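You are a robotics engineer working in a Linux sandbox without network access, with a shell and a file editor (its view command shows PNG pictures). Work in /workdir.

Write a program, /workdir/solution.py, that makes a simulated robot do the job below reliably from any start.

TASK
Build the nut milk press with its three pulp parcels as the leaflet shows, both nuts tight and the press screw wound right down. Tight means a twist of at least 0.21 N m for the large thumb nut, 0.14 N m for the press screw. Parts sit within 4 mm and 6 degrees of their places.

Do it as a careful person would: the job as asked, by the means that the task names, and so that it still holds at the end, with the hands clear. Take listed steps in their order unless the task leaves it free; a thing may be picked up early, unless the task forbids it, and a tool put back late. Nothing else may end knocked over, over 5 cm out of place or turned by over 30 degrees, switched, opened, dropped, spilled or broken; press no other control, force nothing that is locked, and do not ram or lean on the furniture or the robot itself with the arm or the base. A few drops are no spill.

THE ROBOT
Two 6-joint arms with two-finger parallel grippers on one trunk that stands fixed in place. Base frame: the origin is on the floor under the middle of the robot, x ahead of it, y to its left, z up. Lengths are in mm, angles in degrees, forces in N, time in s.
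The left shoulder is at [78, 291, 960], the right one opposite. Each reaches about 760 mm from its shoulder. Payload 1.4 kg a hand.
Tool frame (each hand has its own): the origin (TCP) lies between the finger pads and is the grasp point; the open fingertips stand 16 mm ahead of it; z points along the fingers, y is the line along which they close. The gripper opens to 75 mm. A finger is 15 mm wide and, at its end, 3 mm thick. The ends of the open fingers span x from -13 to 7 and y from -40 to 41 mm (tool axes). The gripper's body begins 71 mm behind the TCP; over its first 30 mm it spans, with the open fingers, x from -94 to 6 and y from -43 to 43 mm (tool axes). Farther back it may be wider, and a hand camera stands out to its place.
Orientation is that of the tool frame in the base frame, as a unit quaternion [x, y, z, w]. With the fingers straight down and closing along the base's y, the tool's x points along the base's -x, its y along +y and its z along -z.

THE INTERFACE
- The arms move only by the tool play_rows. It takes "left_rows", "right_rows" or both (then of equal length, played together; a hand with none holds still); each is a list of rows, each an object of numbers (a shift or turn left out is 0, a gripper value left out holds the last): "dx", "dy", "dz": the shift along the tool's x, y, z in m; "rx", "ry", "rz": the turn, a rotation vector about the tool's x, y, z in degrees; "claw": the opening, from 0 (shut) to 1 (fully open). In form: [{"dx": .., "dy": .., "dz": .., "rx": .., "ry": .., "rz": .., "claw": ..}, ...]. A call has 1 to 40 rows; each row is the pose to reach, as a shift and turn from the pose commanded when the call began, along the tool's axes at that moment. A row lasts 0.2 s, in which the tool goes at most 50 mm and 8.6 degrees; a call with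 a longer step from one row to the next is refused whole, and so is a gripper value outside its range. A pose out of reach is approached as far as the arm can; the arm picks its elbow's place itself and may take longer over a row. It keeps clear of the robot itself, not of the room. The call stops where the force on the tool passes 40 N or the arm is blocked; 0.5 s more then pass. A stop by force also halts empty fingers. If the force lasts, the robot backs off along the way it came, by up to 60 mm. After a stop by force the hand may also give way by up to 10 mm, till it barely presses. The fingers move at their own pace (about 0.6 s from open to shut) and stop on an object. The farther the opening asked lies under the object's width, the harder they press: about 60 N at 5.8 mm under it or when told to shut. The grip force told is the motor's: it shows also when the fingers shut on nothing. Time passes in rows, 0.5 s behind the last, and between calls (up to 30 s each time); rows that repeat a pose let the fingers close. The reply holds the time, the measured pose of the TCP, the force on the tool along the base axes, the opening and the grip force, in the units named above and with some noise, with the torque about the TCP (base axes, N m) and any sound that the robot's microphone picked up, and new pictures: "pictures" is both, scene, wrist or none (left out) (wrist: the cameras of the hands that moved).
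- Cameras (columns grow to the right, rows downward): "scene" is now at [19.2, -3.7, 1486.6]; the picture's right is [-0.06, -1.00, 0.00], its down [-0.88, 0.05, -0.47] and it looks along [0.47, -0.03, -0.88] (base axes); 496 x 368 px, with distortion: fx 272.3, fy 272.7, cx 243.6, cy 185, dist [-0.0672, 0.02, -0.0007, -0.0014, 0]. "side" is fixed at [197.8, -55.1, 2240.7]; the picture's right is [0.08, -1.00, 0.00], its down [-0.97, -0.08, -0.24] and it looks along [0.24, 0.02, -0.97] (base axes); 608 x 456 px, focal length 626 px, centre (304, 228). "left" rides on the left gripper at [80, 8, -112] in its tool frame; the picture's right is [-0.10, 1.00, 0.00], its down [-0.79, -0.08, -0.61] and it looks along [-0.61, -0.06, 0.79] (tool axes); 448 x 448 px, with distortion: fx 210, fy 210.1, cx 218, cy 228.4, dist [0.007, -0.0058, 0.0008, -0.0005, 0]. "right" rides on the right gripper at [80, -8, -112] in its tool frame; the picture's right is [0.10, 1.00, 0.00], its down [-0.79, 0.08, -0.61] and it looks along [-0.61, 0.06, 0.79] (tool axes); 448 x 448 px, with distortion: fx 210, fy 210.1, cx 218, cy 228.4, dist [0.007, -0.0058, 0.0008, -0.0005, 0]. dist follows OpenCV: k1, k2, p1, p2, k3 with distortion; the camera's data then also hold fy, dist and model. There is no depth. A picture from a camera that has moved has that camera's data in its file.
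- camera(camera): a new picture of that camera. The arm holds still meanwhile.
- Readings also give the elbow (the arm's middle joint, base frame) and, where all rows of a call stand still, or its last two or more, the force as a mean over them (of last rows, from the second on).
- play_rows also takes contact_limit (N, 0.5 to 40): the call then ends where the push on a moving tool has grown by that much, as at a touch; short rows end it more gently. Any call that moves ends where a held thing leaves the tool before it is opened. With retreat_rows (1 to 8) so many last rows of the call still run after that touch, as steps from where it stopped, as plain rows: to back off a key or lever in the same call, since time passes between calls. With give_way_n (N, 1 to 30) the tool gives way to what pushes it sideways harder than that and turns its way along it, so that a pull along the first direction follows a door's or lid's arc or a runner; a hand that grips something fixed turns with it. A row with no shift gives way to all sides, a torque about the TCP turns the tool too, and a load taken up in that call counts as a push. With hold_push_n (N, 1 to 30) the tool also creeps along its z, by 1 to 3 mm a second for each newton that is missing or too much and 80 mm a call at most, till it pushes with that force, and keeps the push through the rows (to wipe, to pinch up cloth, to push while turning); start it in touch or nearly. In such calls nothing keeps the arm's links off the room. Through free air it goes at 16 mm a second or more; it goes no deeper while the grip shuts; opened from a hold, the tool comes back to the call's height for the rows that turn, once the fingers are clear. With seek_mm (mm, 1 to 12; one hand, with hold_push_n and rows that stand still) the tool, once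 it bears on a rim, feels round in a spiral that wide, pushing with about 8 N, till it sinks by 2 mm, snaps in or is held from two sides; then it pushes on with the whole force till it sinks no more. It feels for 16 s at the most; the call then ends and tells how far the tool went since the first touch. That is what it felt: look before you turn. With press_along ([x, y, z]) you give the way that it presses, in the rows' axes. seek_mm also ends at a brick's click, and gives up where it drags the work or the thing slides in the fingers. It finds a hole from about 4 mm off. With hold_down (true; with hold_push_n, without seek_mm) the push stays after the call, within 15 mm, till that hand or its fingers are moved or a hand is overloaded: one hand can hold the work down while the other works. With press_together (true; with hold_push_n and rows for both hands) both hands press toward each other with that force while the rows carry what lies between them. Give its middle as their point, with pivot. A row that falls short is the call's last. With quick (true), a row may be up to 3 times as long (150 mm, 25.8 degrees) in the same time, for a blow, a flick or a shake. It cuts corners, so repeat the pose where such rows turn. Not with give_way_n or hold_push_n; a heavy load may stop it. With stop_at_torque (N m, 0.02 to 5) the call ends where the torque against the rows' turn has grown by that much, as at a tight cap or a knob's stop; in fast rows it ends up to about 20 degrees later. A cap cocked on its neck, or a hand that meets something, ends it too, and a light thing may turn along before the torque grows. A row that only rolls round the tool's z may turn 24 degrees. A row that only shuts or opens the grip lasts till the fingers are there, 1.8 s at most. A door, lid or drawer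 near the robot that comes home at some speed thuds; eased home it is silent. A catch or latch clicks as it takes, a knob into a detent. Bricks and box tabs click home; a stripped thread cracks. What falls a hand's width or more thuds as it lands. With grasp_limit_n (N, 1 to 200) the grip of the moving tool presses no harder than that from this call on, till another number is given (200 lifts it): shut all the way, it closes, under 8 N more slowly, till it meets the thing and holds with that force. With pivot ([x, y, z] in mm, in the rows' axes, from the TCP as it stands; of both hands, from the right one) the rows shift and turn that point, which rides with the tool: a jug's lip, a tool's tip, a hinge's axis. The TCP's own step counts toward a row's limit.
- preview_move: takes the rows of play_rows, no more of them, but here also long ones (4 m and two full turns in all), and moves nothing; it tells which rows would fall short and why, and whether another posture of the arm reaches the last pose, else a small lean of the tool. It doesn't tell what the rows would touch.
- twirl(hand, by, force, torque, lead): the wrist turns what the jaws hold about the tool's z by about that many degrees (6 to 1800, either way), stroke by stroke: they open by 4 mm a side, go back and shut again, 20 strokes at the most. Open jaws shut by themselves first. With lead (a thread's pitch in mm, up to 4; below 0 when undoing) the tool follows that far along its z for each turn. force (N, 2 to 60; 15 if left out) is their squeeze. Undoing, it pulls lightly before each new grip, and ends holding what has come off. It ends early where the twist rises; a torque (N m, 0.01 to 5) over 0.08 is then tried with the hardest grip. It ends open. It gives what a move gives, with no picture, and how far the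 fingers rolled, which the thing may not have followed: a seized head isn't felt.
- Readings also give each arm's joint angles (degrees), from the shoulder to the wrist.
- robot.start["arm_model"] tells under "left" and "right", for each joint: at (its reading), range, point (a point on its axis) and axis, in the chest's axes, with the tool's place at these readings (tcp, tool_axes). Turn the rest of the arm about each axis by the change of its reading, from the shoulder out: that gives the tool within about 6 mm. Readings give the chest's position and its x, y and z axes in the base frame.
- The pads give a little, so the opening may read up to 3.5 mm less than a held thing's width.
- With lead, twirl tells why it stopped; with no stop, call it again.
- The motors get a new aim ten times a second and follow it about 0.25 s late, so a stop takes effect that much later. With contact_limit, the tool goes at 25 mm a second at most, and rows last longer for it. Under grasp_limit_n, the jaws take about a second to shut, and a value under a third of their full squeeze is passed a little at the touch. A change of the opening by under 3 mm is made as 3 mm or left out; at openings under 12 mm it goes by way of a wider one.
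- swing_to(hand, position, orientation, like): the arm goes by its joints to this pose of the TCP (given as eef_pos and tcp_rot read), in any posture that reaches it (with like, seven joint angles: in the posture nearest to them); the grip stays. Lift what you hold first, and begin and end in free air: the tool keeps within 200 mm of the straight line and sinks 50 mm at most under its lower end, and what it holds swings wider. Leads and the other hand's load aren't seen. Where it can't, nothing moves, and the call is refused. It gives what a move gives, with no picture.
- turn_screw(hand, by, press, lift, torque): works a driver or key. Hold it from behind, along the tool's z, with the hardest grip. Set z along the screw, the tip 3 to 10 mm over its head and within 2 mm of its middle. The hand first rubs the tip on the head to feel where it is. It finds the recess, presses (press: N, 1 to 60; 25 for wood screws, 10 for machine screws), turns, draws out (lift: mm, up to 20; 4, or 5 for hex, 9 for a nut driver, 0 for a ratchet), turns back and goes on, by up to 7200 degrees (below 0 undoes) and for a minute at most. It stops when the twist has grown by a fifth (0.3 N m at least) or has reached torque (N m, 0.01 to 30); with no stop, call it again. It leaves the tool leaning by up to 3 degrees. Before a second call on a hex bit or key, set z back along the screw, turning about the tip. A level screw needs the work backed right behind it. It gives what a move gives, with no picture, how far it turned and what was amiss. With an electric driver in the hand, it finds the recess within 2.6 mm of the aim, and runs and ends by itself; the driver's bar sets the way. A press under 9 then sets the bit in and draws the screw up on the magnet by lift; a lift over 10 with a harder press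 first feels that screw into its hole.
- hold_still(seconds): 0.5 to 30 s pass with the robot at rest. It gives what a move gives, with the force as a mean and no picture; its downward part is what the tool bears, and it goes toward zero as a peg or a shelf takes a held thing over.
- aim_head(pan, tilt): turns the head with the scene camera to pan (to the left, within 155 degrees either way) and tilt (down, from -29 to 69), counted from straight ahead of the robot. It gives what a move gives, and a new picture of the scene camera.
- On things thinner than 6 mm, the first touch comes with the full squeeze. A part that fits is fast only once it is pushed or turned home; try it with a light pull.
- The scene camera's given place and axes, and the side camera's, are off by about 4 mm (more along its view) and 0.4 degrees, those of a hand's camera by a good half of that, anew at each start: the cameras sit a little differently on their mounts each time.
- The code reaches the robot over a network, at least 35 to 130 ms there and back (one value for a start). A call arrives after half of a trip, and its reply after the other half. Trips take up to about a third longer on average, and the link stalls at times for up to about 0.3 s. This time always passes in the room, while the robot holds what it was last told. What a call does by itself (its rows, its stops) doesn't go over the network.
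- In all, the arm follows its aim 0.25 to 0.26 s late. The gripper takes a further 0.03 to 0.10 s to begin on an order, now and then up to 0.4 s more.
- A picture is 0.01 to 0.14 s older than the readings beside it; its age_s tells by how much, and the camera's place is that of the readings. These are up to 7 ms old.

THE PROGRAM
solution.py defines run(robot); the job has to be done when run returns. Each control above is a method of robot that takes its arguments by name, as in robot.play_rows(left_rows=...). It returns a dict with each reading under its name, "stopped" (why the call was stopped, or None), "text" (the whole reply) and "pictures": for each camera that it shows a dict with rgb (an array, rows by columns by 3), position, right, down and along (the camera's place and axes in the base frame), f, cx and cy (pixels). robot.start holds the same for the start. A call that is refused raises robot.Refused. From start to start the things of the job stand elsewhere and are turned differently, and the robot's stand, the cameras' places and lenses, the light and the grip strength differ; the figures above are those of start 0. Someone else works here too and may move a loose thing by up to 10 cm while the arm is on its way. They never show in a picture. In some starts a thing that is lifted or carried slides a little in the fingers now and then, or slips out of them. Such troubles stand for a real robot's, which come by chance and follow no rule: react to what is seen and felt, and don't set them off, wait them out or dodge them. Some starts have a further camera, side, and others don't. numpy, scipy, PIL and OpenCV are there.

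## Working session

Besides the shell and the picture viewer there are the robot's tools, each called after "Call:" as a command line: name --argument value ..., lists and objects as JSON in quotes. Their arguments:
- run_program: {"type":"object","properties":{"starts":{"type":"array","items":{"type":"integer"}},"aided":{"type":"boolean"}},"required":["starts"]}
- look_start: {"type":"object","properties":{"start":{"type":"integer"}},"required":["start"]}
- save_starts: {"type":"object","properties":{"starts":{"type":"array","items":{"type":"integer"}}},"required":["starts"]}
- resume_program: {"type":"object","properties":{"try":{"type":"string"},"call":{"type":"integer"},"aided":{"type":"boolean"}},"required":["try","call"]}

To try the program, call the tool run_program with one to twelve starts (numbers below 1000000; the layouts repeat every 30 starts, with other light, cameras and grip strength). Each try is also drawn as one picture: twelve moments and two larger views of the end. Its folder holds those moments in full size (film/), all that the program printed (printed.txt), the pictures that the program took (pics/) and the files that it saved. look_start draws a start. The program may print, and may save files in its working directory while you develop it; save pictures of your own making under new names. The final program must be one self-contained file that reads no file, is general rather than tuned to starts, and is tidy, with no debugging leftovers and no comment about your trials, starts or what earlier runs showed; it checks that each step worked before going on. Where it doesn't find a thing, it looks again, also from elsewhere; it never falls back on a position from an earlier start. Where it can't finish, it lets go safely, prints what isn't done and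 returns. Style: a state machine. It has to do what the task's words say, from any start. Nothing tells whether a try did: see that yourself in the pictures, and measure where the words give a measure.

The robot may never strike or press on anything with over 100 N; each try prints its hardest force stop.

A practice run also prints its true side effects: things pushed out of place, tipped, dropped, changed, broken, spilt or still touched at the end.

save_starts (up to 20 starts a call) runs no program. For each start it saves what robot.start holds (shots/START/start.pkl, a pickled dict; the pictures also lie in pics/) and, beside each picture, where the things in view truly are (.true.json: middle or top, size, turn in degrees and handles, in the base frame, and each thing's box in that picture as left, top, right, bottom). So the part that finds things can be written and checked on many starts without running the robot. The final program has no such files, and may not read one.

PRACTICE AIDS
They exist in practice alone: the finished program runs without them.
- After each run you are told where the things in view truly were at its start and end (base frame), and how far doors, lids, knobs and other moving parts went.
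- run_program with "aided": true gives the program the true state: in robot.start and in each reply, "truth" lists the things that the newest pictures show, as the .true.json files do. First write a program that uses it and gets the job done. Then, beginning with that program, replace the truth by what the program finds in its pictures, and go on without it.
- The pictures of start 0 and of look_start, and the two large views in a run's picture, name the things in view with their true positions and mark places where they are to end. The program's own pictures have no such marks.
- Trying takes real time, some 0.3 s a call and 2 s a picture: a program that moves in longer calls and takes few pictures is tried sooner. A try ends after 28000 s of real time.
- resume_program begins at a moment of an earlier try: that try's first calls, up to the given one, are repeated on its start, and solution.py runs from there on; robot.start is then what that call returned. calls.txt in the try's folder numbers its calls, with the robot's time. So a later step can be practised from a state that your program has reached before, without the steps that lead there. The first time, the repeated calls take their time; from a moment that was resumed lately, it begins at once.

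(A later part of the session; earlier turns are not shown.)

```bash
cd /workdir && cat src/c_shapes.py src/d_view.py
```

```text
# ------------------------------------------------------------------ shapes of the parts and of the hand

class Shape:
    """Boxes and upright tubes, with points along their edges. The origin is under the middle."""
    SPACING = 3.0

    def __init__(self, period=180.0):
        self.period = period                      # the turn after which it looks the same; 0 if round
        self.boxes, self.tubes = [], []
        self.points, self.tangents = np.zeros((0, 3)), np.zeros((0, 3))
        self.walls = np.zeros(0)                  # for points at a wall's foot, the height of that wall
        self.flanks = np.zeros((0, 4))

    def add(self, points, tangents, wall):
        self.points, self.tangents = np.vstack([self.points, points]), np.vstack([self.tangents, tangents])
        self.walls = np.r_[self.walls, np.full(len(points), wall)]
        return self

    def line(self, a, b, wall=0, spacing=SPACING):
        a, b = np.array(a, float), np.array(b, float)
        length = np.linalg.norm(b - a)
        n = max(2, int(length / spacing))
        return self.add(a + np.outer((np.arange(n) + 0.5) / n, b - a), np.tile((b - a) / length, (n, 1)), wall)

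    def path(self, corners, z, wall=0):
        for a, b in zip(corners, corners[1:]):
            self.line((*a, z), (*b, z), wall)
        return self

    def circle(self, x, y, z, radius, wall=0):
        a = np.linspace(0, 2 * np.pi, max(16, int(2 * np.pi * radius / self.SPACING)), endpoint=False)
        return self.add(np.c_[x + radius * np.cos(a), y + radius * np.sin(a), z + 0 * a], np.c_[-np.sin(a), np.cos(a), 0 * a], wall)

    def solid(self, *bounds):
        self.boxes.append(np.array(bounds, float).reshape(3, 2))
        return self

    def box(self, y, length, width, low, high, foot=True):
        corners = [(i * length / 2, y + j * width / 2) for i, j in ((-1, -1), (1, -1), (1, 1), (-1, 1))]
        for z in (high, low)[:1 + foot]:
            self.path(corners + corners[:1], z, high - z)
        if high - low > 30:
            for corner in corners:
                self.line((*corner, low), (*corner, high))
        return self.solid(-length / 2, length / 2, y - width / 2, y + width / 2, low, high)

    def tube(self, x, y, inner, outer, low, high, foot=True, top=True):
        for radius, z, drawn in ((outer, high, top), (inner, high, top and inner), (outer, low, foot)):
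            if drawn:
                self.circle(x, y, z, radius, high - z)
        for z in np.arange(low + 2, high - 1.9, self.SPACING) if high - low > 5 else ():
            self.flanks = np.vstack([self.flanks, (x, y, z, outer)])
        self.tubes.append((x, y, inner, outer, low, high))
        return self

    def edges(self, eye):
        """Edge points and their directions, with the outlines of the tubes as seen from eye."""
        middle, radius = self.flanks[:, :3], self.flanks[:, 3:]
        toward = (eye - middle) * (1, 1, 0)
        far = np.linalg.norm(toward, axis=1, keepdims=True)
        cosine = np.minimum(radius / far, 1)
        front = middle + radius * cosine * toward / far
        aside = radius * np.sqrt(1 - cosine ** 2) * toward[:, [1, 0, 2]] * (-1, 1, 0) / far
        return (np.vstack([self.points, front + aside, front - aside]),
                np.vstack([self.tangents, np.tile((0, 0, 1.0), (2 * len(middle), 1))]), np.pad(self.walls, (0, 2 * len(middle))))

    def hides(self, eye, points, skin=0.25):
        rays = points - eye
        rays[np.abs(rays) < 1e-9] = 1e-9
        hidden = np.zeros(len(points), bool)
        for box in self.boxes:
            a, b = (box[:, 0] + skin - eye) / rays, (box[:, 1] - skin - eye) / rays
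            hidden |= np.maximum(np.minimum(a, b).max(1), 0) < np.minimum(np.maximum(a, b).min(1), 1)
        for x, y, inner, outer, low, high in self.tubes:
            a, b = (low + skin - eye[2]) / rays[:, 2], (high - skin - eye[2]) / rays[:, 2]
            first, last = np.maximum(np.minimum(a, b), 0), np.minimum(np.maximum(a, b), 1)
            off, run = eye[:2] - (x, y), rays[:, :2]
            nearest = np.clip(-(run @ off) / (run ** 2).sum(1), first, last)
            r = [np.linalg.norm(off + t[:, None] * run, axis=1) for t in (nearest, first, last)]
            hidden |= (first < last) & (r[0] < outer - skin) & (np.maximum(r[1], r[2]) > inner + skin * (inner > 0))
        return hidden

    def pieces(self, T):
        """The corners of its boxes and tubes, when it stands at T."""
        rim = np.array([(np.cos(a), np.sin(a), 0) for a in np.arange(16) * np.pi / 8])
        tubes = [np.vstack([rim * outer + (x, y, z) for z in (low, high)]) for x, y, _, outer, low, high in self.tubes]
        return [apply(T, corners) for corners in [box_corners(box) for box in self.boxes] + tubes]

    def footprint(self, T):
        return cv2.convexHull(np.float32(np.vstack(self.pieces(T))[:, :2]))[:, 0]

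    @property
    def size(self):
        return self.points.max(0) - self.points.min(0) * (1, 1, 0)


POST_X, POST_Y, RING_Y = 97.0, 28.0, -60.0
SHOULDER_Z, STUD_Z = 178.0, 212.0
DIM = dict(pl=14, pw=158, pd=112, ph=68, ri=29, ro=32, rh=18, pr=7, sr=4, hr=8.25, slat=2.4, slx=79, bt=11, bri=19.5, bro=22.5,
           gh=4.4, gro=11, gri=5.6, panw=2, spw=20, sph=11, sv1=24.4, svi=25.3, svi2=21.6, coli=4.4, nuti=4.4, nutr=14.7, nutz=5.8, nutb=9,
           kr=22, kz=35, kh=50, shr=5, pcl=100, pcw=52, pch=14.5, py=28, ry=-60, px=97, sh=178, cupi=25)


def make_shapes(dim=DIM):
    class d: pass
    d = d(); d.__dict__.update(dim)
    base = Shape(360).box(0, 240, 195, 0, d.pl).box(d.py, d.pw, d.pd, d.pl, d.ph).tube(0, d.ry, d.ri, d.ro, d.pl, d.rh, foot=False)
    rack = Shape().box(0, 226, 56, 0, 8)
    short = Shape().box(0, 128, 56, 0, 10)
    board = Shape().box(0, 226, 56, 0, d.bt).tube(0, 0, d.bri, d.bro, d.bt, 16, foot=False)
    bar = Shape().box(0, 232, 34, 0, 14).circle(0, 0, 14, d.gro).circle(0, 0, 14, d.gri)
    for x in (-d.px, d.px):
        base.tube(x, d.py, 0, d.pr, d.pl, d.sh, foot=False).tube(x, d.py, 0, d.sr, d.sh, STUD_Z - 2, foot=False, top=False)
        rack.circle(x, 0, 8, d.hr)
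        board.circle(x, 0, d.bt, d.hr)
        bar.circle(x, 0, 14, d.gh)
    for y in (-17.1, -5.7, 5.7, 17.1):
        rack.line((-78, y, 8), (78, y, 8), spacing=9)
        short.line((-64, y, 10), (64, y, 10), spacing=9)
    pan = Shape(360).solid(-70, 70, -48, 48, 0, 2).solid(-70, 70, 46, 48, 0, 17).solid(-10, 10, -84, -48, 0, 2)
    s = d.spw / 2
    for side in (-1, 1):
        for inset in (0, d.panw):
            x, y = side * (70 - inset), 48 - inset
            pan.path([(side * s, -y), (x, -y), (x, y), (0, y)], 17)
            pan.line((side * (s - inset), -48, d.sph), (side * (s - inset), -84, d.sph))
        pan.path([(0, -84), (side * s, -84), (side * s, -48), (side * 70, -48), (side * 70, 48), (0, 48)], 0, 9)
        pan.solid(*sorted((side * 68, side * 70)), -48, 48, 0, 17).solid(*sorted((side * 10, side * 70)), -48, -46, 0, 17)
        pan.solid(*sorted((side * 8, side * 10)), -84, -48, 0, 11)
    return {
        'base': base, 'pan': pan, 'rack': rack, 'short rack': short, 'board': board, 'bar': bar,
        'parcel': Shape().box(0, d.pcl, d.pcw, 0, d.pch, foot=False),
        'block': Shape(0).tube(0, 0, 0, 18, 0, 16),
        'cup': Shape(0).tube(0, 0, d.cupi, 27.5, 0, 36),
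        'sieve': Shape(0).tube(0, 0, d.svi, 28.5, 12, 24).tube(0, 0, d.svi2, d.sv1, 0, 12, top=False).circle(0, 0, 12, d.svi2),
        'collar': Shape(0).tube(0, 0, d.coli, 11, 0, 8),
        'nut': Shape(0).tube(0, 0, d.nuti, d.nutr, d.nutz, 15).tube(0, 0, 0, d.nutb, 0, d.nutz, top=False),
        'screw': Shape(0).tube(0, 0, 0, d.kr, d.kz, d.kh).tube(0, 0, 0, d.shr, 0, d.kz, top=False),
        'holder': Shape(0).tube(0, 0, 6.5, 19, 0, 24),
    }


SHAPES = make_shapes()

# Cross-sections of a finger, from its tip back: z, least x, greatest x, thickness.
FINGER = np.array([[16, -5.8, 5.7, 2.8], [-3, -21.5, 5, 6.6], [-11, -26, 5.3, 8.2], [-25, -35.1, 6, 12.8],
                   [-41, -60, 7, 20], [-52, -94, 7, 27], [-68, -94, 7, 28]])
# Least and greatest x, y and z of the rails and of the motor behind them.
PALM = np.array([[[-94, 8], [-47, 47], [-102, -67]], [[-75, -14], [-31, 31], [-200, -102]]], float)


def finger_pieces(opening, finger=FINGER):
    """The corners of the convex pieces that make up both fingers."""
    return [np.array([(x, side * (opening / 2 + y), z) for z, x0, x1, thick in finger[i:i + 2]
                      for x in (x0, x1) for y in (0, thick)])
            for side in (-1, 1) for i in range(len(finger) - 1)]


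def finger_outline(opening, finger=FINGER):
    """The edges that the hand's own camera sees of the open fingers."""
    shape = Shape()
    for side in (-1, 1):
        inner = [(x0, side * opening / 2, z) for z, x0, _, _ in finger[:4]]
        outer = [(x1, side * (opening / 2 + thick), z) for z, _, x1, thick in finger[:5]]
        tip = (finger[0, 2], side * opening / 2, finger[0, 0])
        corners = inner[::-1] + [tip] + outer
        for a, b in zip(corners, corners[1:]):
            shape.line(a, b)
    return shape


def box_corners(box):
    return np.array([(x, y, z) for x in box[0] for y in box[1] for z in box[2]])


def camera_mount(side):
    right, along = np.array([-0.0979 * side, 0.9952, 0]), np.array([-0.6082, -0.0598 * side, 0.7915])
    return pose(np.array([right, np.cross(along, right), along]).T, (79.6, 8.0 * side, -112.0))


# ------------------------------------------------------------------ pictures

class View:
    """A picture, its lens and the pose of the camera that took it."""

    def __init__(self, picture):
        self.rgb = picture['rgb']
        self.focal = np.array([picture['f'], picture.get('fy', picture['f'])])
        self.centre = np.array([picture['cx'], picture['cy']])
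        self.lens = np.array(picture.get('dist', np.zeros(5)), float)
        u, _, v = np.linalg.svd(np.array([picture['right'], picture['down'], picture['along']]).T)
        self.T = pose(u @ v, picture['position'])
        self.smooth = cv2.GaussianBlur(self.rgb.astype(np.float32), (0, 0), 0.7)
        self.free = np.pad(np.ones(np.subtract(self.rgb.shape[:2], 4), np.uint8), 2)

    def project(self, points):
        """Pixels of points given in the camera's frame."""
        z = np.maximum(points[:, 2], 1.0)
        x, y = points[:, 0] / z, points[:, 1] / z
        r = np.minimum(x * x + y * y, 3)
        k1, k2, p1, p2, _ = self.lens
        k = 1 + r * (k1 + r * k2)
        return np.c_[x * k + 2 * p1 * x * y + p2 * (r + 2 * x * x),
                     y * k + p1 * (r + 2 * y * y) + 2 * p2 * x * y] * self.focal + self.centre

    def pixels(self, points):
        return self.project(apply(inv(self.T), points))

    def blank(self, pieces, margin):
        """Marks the convex pieces, given in the camera's frame, as hiding the scene."""
        mask = np.zeros_like(self.free)
        for corners in pieces:
            if (corners[:, 2] > 0).any():
                uv = np.clip(self.project(corners), -4000, 4000)
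                cv2.fillConvexPoly(mask, cv2.convexHull(np.round(uv).astype(np.int32)), 1)
        self.free[cv2.dilate(mask, np.ones((2 * margin + 1,) * 2)) > 0] = 0

    def shows(self, uv):
        i = np.clip(np.round(uv), 0, np.array(self.free.shape[::-1]) - 1).astype(int)
        return self.free[i[..., 1], i[..., 0]] > 0

    def colours(self, uv):
        uv = uv.astype(np.float32)
        return cv2.remap(self.smooth, uv[..., 0], uv[..., 1], cv2.INTER_LINEAR, borderMode=cv2.BORDER_REPLICATE)

    def edges_across(self, uv, normals, reach, masked=True):
        """Offsets and strengths (0 to 1) of the edges met along each normal, in steps of half a pixel."""
        steps = np.arange(-reach - 1, reach + 1.01, 0.5)
        line = uv[:, None] + steps[None, :, None] * normals[:, None]
        along = (normals[:, ::-1] * (-1, 1))[:, None]
        profile = sum(self.colours(line + k * along) for k in (-1, 0, 1)) / 3
        slope = np.linalg.norm(profile[:, 2:] - profile[:, :-2], axis=2)
        before, here, after = slope[:, :-2], slope[:, 1:-1], slope[:, 2:]
        peak = (here > before) & (here >= after)
        if masked:
            peak &= self.shows(line[:, 2:-2])
        offsets = steps[2:-2] + 0.25 * np.clip((before - after) / np.minimum(before + after - 2 * here, -1e-6), -1, 1)
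        faint = 0.36 * (profile[:, 2:-2].mean(2) + 10)
        return offsets, peak * here ** 2 / (here ** 2 + faint)


class Edges:
    """The edge points of one shape that a view should show."""

    def __init__(self, view, shape, T, blockers=(), masked=True):
        self.view, self.masked = view, masked
        local = inv(view.T) @ T
        points, tangents, walls = shape.edges(inv(local)[:3, 3])
        seen = apply(local, points)
        uv = view.project(seen)
        step = view.project(apply(local, points + 0.5 * tangents)) - uv
        length = np.linalg.norm(step, axis=1)
        scale = view.focal[0] / np.maximum(seen[:, 2], 1)
        self.scale = np.median(scale)
        keep = (seen[:, 2] > 25) & (length > 0.12 * scale) & (view.shows(uv) | (not masked))
        rise = view.project(seen + np.outer(walls, local[:3, 2])) - uv
        keep &= (walls == 0) | (np.abs(rise[:, 0] * step[:, 1] - rise[:, 1] * step[:, 0]) > 4.5 * length)
        keep &= np.arange(len(points)) % max(1, min(int(1.3 / self.scale), len(points) // 60)) == 0
        index = np.nonzero(keep)[0]
        for other, U in blockers:
            if len(index):
                index = index[~other.hides(apply(inv(U), view.T[:3, 3]), apply(inv(U) @ T, points[index]))]
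        self.index, self.points = index, points[index]
        self.normals = (step[index] / length[index, None])[:, ::-1] * (-1, 1)

    def __len__(self):
        return len(self.index)

    def linearise(self, local):
        """Pixels at this pose in the camera's frame, and how twists of the camera and of the shape move them."""
        seen = apply(local, self.points)
        n, z = self.normals * self.view.focal, seen[:, 2]
        pull = np.c_[n, -(n * seen[:, :2]).sum(1) / z] / z[:, None]
        own = pull @ local[:3, :3]
        return (self.view.project(seen), -np.c_[pull, np.radians(np.cross(seen, pull))],
                np.c_[own, np.radians(np.cross(self.points, own))])

    def match(self, uv, spread):
        """For each point, the offset to the picture's edge and the trust in it."""
        offsets, strength = self.view.edges_across(uv, self.normals, int(2.5 * spread) + 1, self.masked)
        weight = strength * np.exp(-0.5 * (offsets / spread) ** 2)
        total = weight.sum(1)
        return (weight * offsets).sum(1) / (total + 1e-9), total / (total + 0.15)


def best_shift(view, uv, normals, moves, covariance):
    """Grid search over the three directions that are least known, for the twist that lays points on edges."""
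    values, vectors = np.linalg.eigh(covariance)
    root = vectors * np.sqrt(np.maximum(values, 0))
    _, sizes, turn = np.linalg.svd(moves @ root, full_matrices=False)
    sizes = sizes[:3] / np.sqrt(len(uv))
    if sizes[0] < 0.7:
        return np.zeros(len(covariance))
    step = max(0.8, (np.prod(np.maximum(5 * sizes, 1)) / 6000) ** (1 / 3))
    grid = np.array(np.meshgrid(*[np.arange(-int(2.6 * s / step), int(2.6 * s / step) + 1) * step / max(s, 1e-6)
                                  for s in sizes])).reshape(3, -1).T
    twists = grid @ (root @ turn[:3].T).T
    some = slice(None, None, len(uv) // 400 + 1)
    shifts = twists @ moves[some].T
    reach = int(min(np.abs(shifts).max(), 70)) + 3
    _, strength = view.edges_across(uv[some], normals[some], reach)
    width = 2 * max(step, 1.0)
    nearness = cv2.dilate(strength.astype(np.float32), np.ones((1, 2 * int(width / 2) + 1)))
    nearness = cv2.GaussianBlur(nearness, (2 * int(2 * width) + 1, 1), width * 0.6)
    columns = np.clip(np.round(2 * (shifts + reach)), 0, nearness.shape[1] - 1).astype(int)
    score = nearness[np.arange(len(nearness)), columns].mean(1)
    return twists[np.argmax(score - 0.006 * (grid ** 2).sum(1))]
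```

```bash
cd /workdir && cat src/d_wfind.py src/e_world.py
```

```text
# ------------------------------------------------------------------ finding parts by colour and outline

class Look:
    """How many there are of a part, its outline at some height, and its tint against the table's."""

    def __init__(self, count, length, width, height, tint, spread):
        self.count, self.length, self.width, self.height = count, length, width, height
        self.tint, self.spread = np.float32(tint), np.float32(spread)


BEECH = (0.38, 0.67, 0.06), (0.4, 0.2, 0.07)
WALNUT = (-0.25, 0.55, -0.01), (0.35, 0.2, 0.06)
BRASS = (-0.1, 1.2, 0.3), (0.7, 0.5, 0.12)
STEEL = (0.55, 0.1, 0.01), (0.5, 0.12, 0.06)
LOOKS = {                               # large ones first; a width of 0 stands for a round part
    'base': Look(1, 240, 195, 20, (0, 0.81, 0.06), (0.6, 0.2, 0.08)),
    'rack': Look(2, 226, 56, 6, *BEECH),
    'board': Look(1, 226, 56, 8, *WALNUT),
    'bar': Look(1, 232, 34, 10, (0.04, 0.08, 0.28), (0.4, 0.15, 0.1)),
    'short rack': Look(1, 128, 56, 7, *BEECH),
    'parcel': Look(3, 100, 52, 12, (0.8, 0.16, 0.02), (0.22, 0.12, 0.06)),
    'pan': Look(1, 140, 96, 8, (0.43, 0.17, 0.04), (0.25, 0.1, 0.05)),
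    'sieve': Look(1, 57, 0, 15, *BRASS),
    'cup': Look(1, 55, 0, 18, *STEEL),
    'block': Look(1, 36, 0, 10, (0.15, 0.8, -0.26), (0.45, 0.35, 0.1)),
    'screw': Look(1, 46, 0, 43, *WALNUT),
    'holder': Look(1, 38, 0, 18, (0.3, 0.72, 0.06), (0.5, 0.2, 0.07)),
    'nut': Look(2, 30, 0, 10, *BRASS),
    'collar': Look(2, 22, 0, 5, *STEEL),
}


class Chart:
    """A view redrawn from above, as lightness, warmth and greenness against those of the table."""
    CELL, CORNER, CELLS = 2.5, np.array([170.0, -600.0]), (330, 640)
    GRID = CORNER + CELL * np.stack(np.meshgrid(*map(np.arange, CELLS), indexing='ij'), 2).reshape(-1, 2)
    AXES = np.float32([[1 / 3, 1, -0.5], [1 / 3, 0, 1], [1 / 3, -1, -0.5]])

    def __init__(self, view, table=None):
        self.view, self.tints = view, np.log(view.smooth + 6) @ self.AXES
        tints, seen = self.layer(0)
        middle = (np.abs(self.GRID - (500, 200)) < (230, 500)).all(1).reshape(self.CELLS)
        grey = seen & (middle if table is None else table) & (np.abs(tints[..., 1:] - (0.07, 0.02)) < (0.25, 0.08)).all(2)
        self.usable = grey.sum() > 300
        if self.usable:
            self.tints -= np.percentile(tints[grey], 40, axis=0).astype(np.float32)
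            for _ in range(3):
                weight = np.exp(-0.5 * np.square(self.tints / np.float32([0.16, 0.09, 0.05])).sum(2)) * view.free
                sums = cv2.resize(np.dstack([self.tints * weight[..., None], weight]), None, fx=0.125, fy=0.125, interpolation=cv2.INTER_AREA)
                sums = cv2.resize(cv2.GaussianBlur(sums, (0, 0), 2.5), weight.shape[::-1])
                self.tints -= sums[..., :3] / (sums[..., 3:] + 0.03)

    def layer(self, height):
        uv = self.view.pixels(np.c_[self.GRID, np.full(len(self.GRID), TABLE + height)]).reshape(*self.CELLS, 2).astype(np.float32)
        return cv2.remap(self.tints, uv, None, cv2.INTER_LINEAR), self.view.shows(uv)

    @classmethod
    def cell(cls, xy):
        return tuple(np.clip(np.round((xy - cls.CORNER) / cls.CELL), 0, np.subtract(cls.CELLS, 1)).astype(int).T)

    @staticmethod
    def bare(tints):
        lightness = np.where(tints[..., 0] > 0, 0.13, 0.3)
        return np.exp(-0.5 * ((tints[..., 0] / lightness) ** 2 + (tints[..., 1] / 0.12) ** 2 + (tints[..., 2] / 0.06) ** 2))

    def table(self):
        """The cells of the table's top, without those that the leaflet covers."""
        tints, seen = self.layer(0)
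        bare, spans = (self.bare(tints) > 0.6) & seen, []
        i, j = self.cell(np.array([550.0, 200.0]))
        for share, middle in ((bare[:, j - 200:j + 220].mean(1), i), (bare[i - 80:i + 100].mean(0), j)):
            off = np.nonzero(np.r_[0, cv2.dilate(share, np.ones((5, 1))).ravel()[1:-1], 0] < 0.07)[0]
            spans.append(slice(off[off < middle - 40].max() + 3, off[off > middle + 100].min() - 2))
        top = np.zeros(self.CELLS, np.uint8)
        top[tuple(spans)] = 1
        white = cv2.morphologyEx(top * (self.likeness(LOOKS['parcel'], tints) > 0.4), cv2.MORPH_OPEN, np.ones((2, 2)))
        outline = max(cv2.findContours(white, cv2.RETR_EXTERNAL, cv2.CHAIN_APPROX_SIMPLE)[0], key=cv2.contourArea)
        if cv2.contourArea(outline) * self.CELL ** 2 > 8000:
            cv2.fillConvexPoly(top, cv2.convexHull(outline), 0)
        return top > 0

    @staticmethod
    def likeness(look, tints):
        return np.exp(-0.5 * np.square((tints - look.tint) / look.spread).sum(-1))

    def stencil(self, look, yaw):
        """Weights that average over a part's outline, and against that over a band round it."""
        n = int((np.hypot(look.length, look.width) / 2 + 16) / self.CELL)
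        x, y = np.moveaxis(np.abs(np.stack(np.mgrid[-n:n + 1, -n:n + 1], 2) * self.CELL @ rot('z', yaw)[:2, :2]), 2, 0)
        out = np.maximum(x - look.length / 2, y - look.width / 2) if look.width else np.hypot(x, y) - look.length / 2
        inside, band = np.clip(0.5 - out / 3, 0, 1), (out > 4) & (out < 13)
        return np.float32(inside / inside.sum() - band / band.sum()) / 2

    def candidates(self, kind, allowed, taken):
        """Scores (1 at best) and poses at which the part may lie, the best first."""
        look = LOOKS[kind]
        tints, seen = self.layer(look.height)
        like, bare = self.likeness(look, tints), self.bare(tints)
        vote = np.float32((like - bare) / (like + bare + 0.06) * seen)
        for corners in taken:
            eye = self.view.T[:3, 3]
            xy = eye[:2] + (corners - eye)[:, :2] * ((eye[2] - TABLE - look.height) / np.maximum(eye[2] - corners[:, 2:], 20))
            cv2.fillConvexPoly(vote, cv2.convexHull(np.int32((xy - self.CORNER) / self.CELL + 0.5)[:, ::-1].copy()), -0.4)
        yaws = np.arange(0, 180, 180 if not look.width else 5 if look.length > 200 else 10)
        scores = np.array([cv2.filter2D(vote, -1, self.stencil(look, yaw), borderType=cv2.BORDER_CONSTANT) for yaw in yaws])
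        score = scores.max(0) * allowed
        peaks = (score > 0.3) & (score == cv2.dilate(score, np.ones((2 * int((look.width or look.length) / 2 / self.CELL) + 1,) * 2)))
        found = []
        for i, j in sorted(np.argwhere(peaks), key=lambda peak: -score[tuple(peak)])[:look.count + 4]:
            T = flat(*(self.CORNER + self.CELL * np.array([i, j])), TABLE, yaws[scores[:, i, j].argmax()])
            found.append((score[i, j] * self.tint_fit(kind, T) ** 0.5, T))
        return found

    def tint_fit(self, kind, T):
        """How well the colour at T suits the part (0 to 1)."""
        look = LOOKS[kind]
        x, y = np.mgrid[-1:1:9j, -1:1:9j].reshape(2, -1) * 0.42
        inside = np.hypot(x, y) < 0.45
        uv = self.view.pixels(apply(T, np.c_[x * look.length, y * (look.width or look.length), 0 * x + look.height][inside]))
        tints = cv2.remap(self.tints, uv[None].astype(np.float32), None, cv2.INTER_LINEAR)[0][self.view.shows(uv)]
        return np.percentile(self.likeness(look, tints) * (1 - self.bare(tints)), 70) if len(tints) else 0.0


def settle(view, kind, T, blockers):
    """Lays a part's edges on those in the picture; gives how well they match, and the pose."""
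    shape = SHAPES[kind]
    prior = np.diag(np.square(np.array([5, 5, 0.01, 0.01, 0.01, 3 if shape.period else 0.01]) * (1.8 if kind == 'base' else 1)))
    for spread in (None, 1.6, 1.2, 0.9, 0.8):
        edges = Edges(view, shape, T, [(shape, T)] + blockers)
        if len(edges) < 8:
            return 0, T
        uv, _, moves = edges.linearise(inv(view.T) @ T)
        if spread is None:
            T = T @ twist(best_shift(view, uv, edges.normals, moves, prior))
        else:
            offsets, trust = edges.match(uv, spread)
            T = T @ twist(np.linalg.solve(np.linalg.inv(prior) + moves.T @ (moves * trust[:, None]), moves.T @ (trust * offsets)))
    return trust.mean(), T


# ------------------------------------------------------------------ what is known of the scene

LYING = np.array([1.0, 1.0, 0.02, 0.01, 0.01, 1.0])        # how a thing on the table may be off, per mm or degree


class Thing:
    """A part. T is its pose in the room, or in the tool's frame while an arm holds it."""

    def __init__(self, kind, T, slots):
        self.kind, self.shape, self.T, self.slots = kind, SHAPES[kind], T, slots
        self.arm = None
        self.lost = False              # it is not where it was last seen
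        self.fitted = False            # it has its place on the press
        self.quality = None            # how well its edges matched in the newest picture; None if not in view

    @property
    def place(self):
        return self.arm.pose @ self.T if self.arm else self.T


class World:
    """One Kalman filter over the poses of all things and the errors of the arms, fed with edges in pictures."""
    POINTS_PER_THING = 40

    def __init__(self):
        self.things, self.table = [], None
        self.cov = np.zeros((0, 0))

    def allot(self, sigmas):
        n = len(self.cov)
        self.cov = np.pad(self.cov, (0, len(sigmas)))
        slots = slice(n, n + len(sigmas))
        self.forget(slots, sigmas)
        return slots

    def forget(self, slots, sigmas):
        self.cov[slots] = self.cov[:, slots] = 0
        self.cov[slots, slots] = np.diag(np.square(sigmas))

    def add(self, kind, T, doubt):
        thing = Thing(kind, T, self.allot(np.ones(6)))
        self.things.append(thing)
        self.put(thing, T, LYING * doubt)
        return thing

    def put(self, thing, T, sigmas, arm=None):
        thing.T, thing.arm, thing.lost = T, arm, False
        self.forget(thing.slots, np.multiply(sigmas, [1, 1, 1, 1, 1, 1 if thing.shape.period else 1e-3]))

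    def doubt(self, things, sigmas):
        """Allows for a shift and turn that these things have made together with the first of them."""
        spread = np.zeros((len(self.cov), 6))
        for thing in things:
            link = inv(thing.T) @ things[0].T
            for k in range(6):
                spread[thing.slots, k] = untwist(link @ twist(np.eye(6)[k] * 0.01) @ inv(link)) * 100 * sigmas[k]
        self.cov += spread @ spread.T

    def of_kind(self, kind):
        return [thing for thing in self.things if thing.kind == kind]

    @property
    def known(self):
        return [thing for thing in self.things if not thing.lost]

    def missing(self, kind):
        return LOOKS[kind].count - sum(thing.kind == kind for thing in self.known)

    @property
    def base(self):
        return self.of_kind('base')[0]

    @property
    def press(self):
        return [self.base] + [thing for thing in self.things if thing.fitted]

    def search(self, view, head=False):
        """Looks in a picture for the things that are lost or not yet found."""
        if not any(map(self.missing, LOOKS)):
            return
        chart = Chart(view, self.table)
        if not chart.usable:
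            return
        if self.table is None:
            self.table = chart.table()
        for oblong in (True, False):
            blockers, found = [(thing.shape, thing.place) for thing in self.known], []
            taken = [piece for shape, T in blockers for piece in shape.pieces(T)]
            for kind, look in LOOKS.items():
                for score, T in chart.candidates(kind, self.table, taken) if self.missing(kind) and bool(look.width) == oblong else ():
                    yaws = {'base': (0, 90, 180, 270), 'pan': (0, 180)}.get(kind, (0,)) if score > 0.35 else ()
                    found += [(score * quality ** 2, kind, U) for quality, U in
                              (settle(view, kind, T @ flat(0, 0, 0, yaw), blockers) for yaw in yaws)]
            for merit, kind, T in sorted(found, key=lambda each: -each[0]):
                if merit > (0.3 if kind == 'collar' else 0.25) and self.missing(kind) and self.vacant(kind, T):
                    self.found(kind, T, 9 if head else 5).merit = merit

    def found(self, kind, T, slack):
        """Enters a find. One that is within slack of where a lost thing was only confirms that."""
        lost = [thing for thing in self.of_kind(kind) if thing.lost]
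        thing = min(lost, key=lambda thing: gap(thing.T, T)[0]) if lost else self.add(kind, T, 1)
        turn = wrap(yaw_of(T) - yaw_of(thing.T), thing.shape.period) if thing.shape.period else 0
        if not lost or gap(thing.T, T)[0] > slack or abs(turn) > slack * 0.7:
            self.move(thing, flat(*T[:2, 3], TABLE, yaw_of(thing.T) + turn), 2.5)
        thing.lost = False
        return thing

    def move(self, thing, T, doubt):
        """Sets a thing anew on the table; the base takes the fitted parts along."""
        group, motion = self.press if thing.kind == 'base' else [thing], T @ inv(thing.T)
        for each in group:
            self.put(each, motion @ each.T, LYING * 0.4)
        self.doubt(group, LYING * [doubt, doubt, 1, 1, 1, doubt / 2 * bool(thing.shape.period)])

    def vacant(self, kind, T):
        outline = SHAPES[kind].footprint(T)
        return all(cv2.intersectConvexConvex(outline, thing.shape.footprint(thing.T))[0] < 0.15 * cv2.contourArea(outline)
                   for thing in self.known if not (thing.arm or thing.fitted) and {kind, thing.kind} != {'screw', 'holder'})

    def correct(self, change, arm):
        for thing in self.things:
            thing.T = thing.T @ twist(change[thing.slots])
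        for each in arm.both:
            each.errors += change[each.slots]

    def edges(self, view, arm, things):
        places = {thing: view.T @ inv(arm.mount) @ thing.T if thing.arm is arm else thing.place for thing in self.known}
        blockers = [(thing.shape, T) for thing, T in places.items()]
        found = {}
        for thing in things:
            edges = Edges(view, thing.shape, places[thing], blockers)
            if len(edges) >= max(8, 0.06 * len(thing.shape.points) * min(1, edges.scale)) and thing.shape.size[0] * edges.scale > 9:
                found[thing] = edges
        return found

    def observe(self, view, arm, q):
        """Fits all things in a picture that the arm's camera took at the joint angles q."""
        for thing in self.things:
            thing.quality = None
            if not thing.arm:
                self.cov[thing.slots, thing.slots] += np.diag(np.square(LYING * [0.1, 0.1, 1, 1, 1, 0.04]))
        arm.age_errors(q)
        camera = np.zeros((6, len(self.cov)))
        camera[:, arm.slots] = arm.camera_derivatives(q)
        things = [thing for thing in self.known if thing.arm in (None, arm)]
        total = np.zeros(len(self.cov))

        def step(change):
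            self.correct(change, arm)
            total[:] += change
            view.T = arm.true_pose(q) @ arm.mount

        def rows(thing, edges):
            uv, by_camera, by_thing = edges.linearise(inv(arm.mount if thing.arm else view.T) @ thing.T)
            moves = (by_camera * (not thing.arm)) @ camera
            moves[:, thing.slots] = by_thing
            return uv, moves

        step(total * 0)
        seen = self.edges(view, arm, things)
        standing = [thing for thing in seen if not thing.arm]
        if standing:
            lines = [seen[thing].linearise(inv(view.T) @ thing.T) for thing in standing]
            spread = camera @ self.cov @ camera.T
            turn = best_shift(view, np.vstack([line[0] for line in lines]), np.vstack([seen[t].normals for t in standing]),
                              np.vstack([line[1] for line in lines]), spread)
            step(self.cov @ camera.T @ np.linalg.solve(spread, turn))
        for spread in (3, 2.2, None, 2, 1.4, 1.1, 0.9, 0.8, 0.8):
            if spread in (3, None, 1.4):
                seen = self.edges(view, arm, things)
            if spread is None:
                for thing, edges in seen.items():
                    uv, moves = rows(thing, edges)
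                    own, shift = self.cov[thing.slots, thing.slots], np.zeros(len(total))
                    if thing.arm or not thing.fitted:
                        shift[thing.slots] = best_shift(view, uv, edges.normals, moves[:, thing.slots], own * 0.6)
                        step(shift)
                continue
            info, pull = np.zeros_like(self.cov), np.zeros(len(total))
            for thing, edges in seen.items():
                uv, moves = rows(thing, edges)
                offsets, trust = edges.match(uv, spread)
                thing.quality = trust.mean()
                noise = (0.55 / edges.scale) ** 2 + (0.3 * edges.scale) ** 2 + (0.4 * spread) ** 2
                share = min(1, self.POINTS_PER_THING * np.sqrt(thing.shape.size[0] / 100) / len(edges))
                weights = trust * share * np.clip((thing.quality - 0.25) / 0.2, 0, 1) / noise
                used = np.r_[arm.slots, thing.slots]
                info[np.ix_(used, used)] += moves[:, used].T @ (moves[:, used] * weights[:, None])
                pull += moves.T @ (weights * offsets)
            after = np.linalg.solve(np.eye(len(total)) + self.cov @ info, self.cov)
            step(after @ (pull + info @ total) - total)
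        self.cov = (after + after.T) / 2
```

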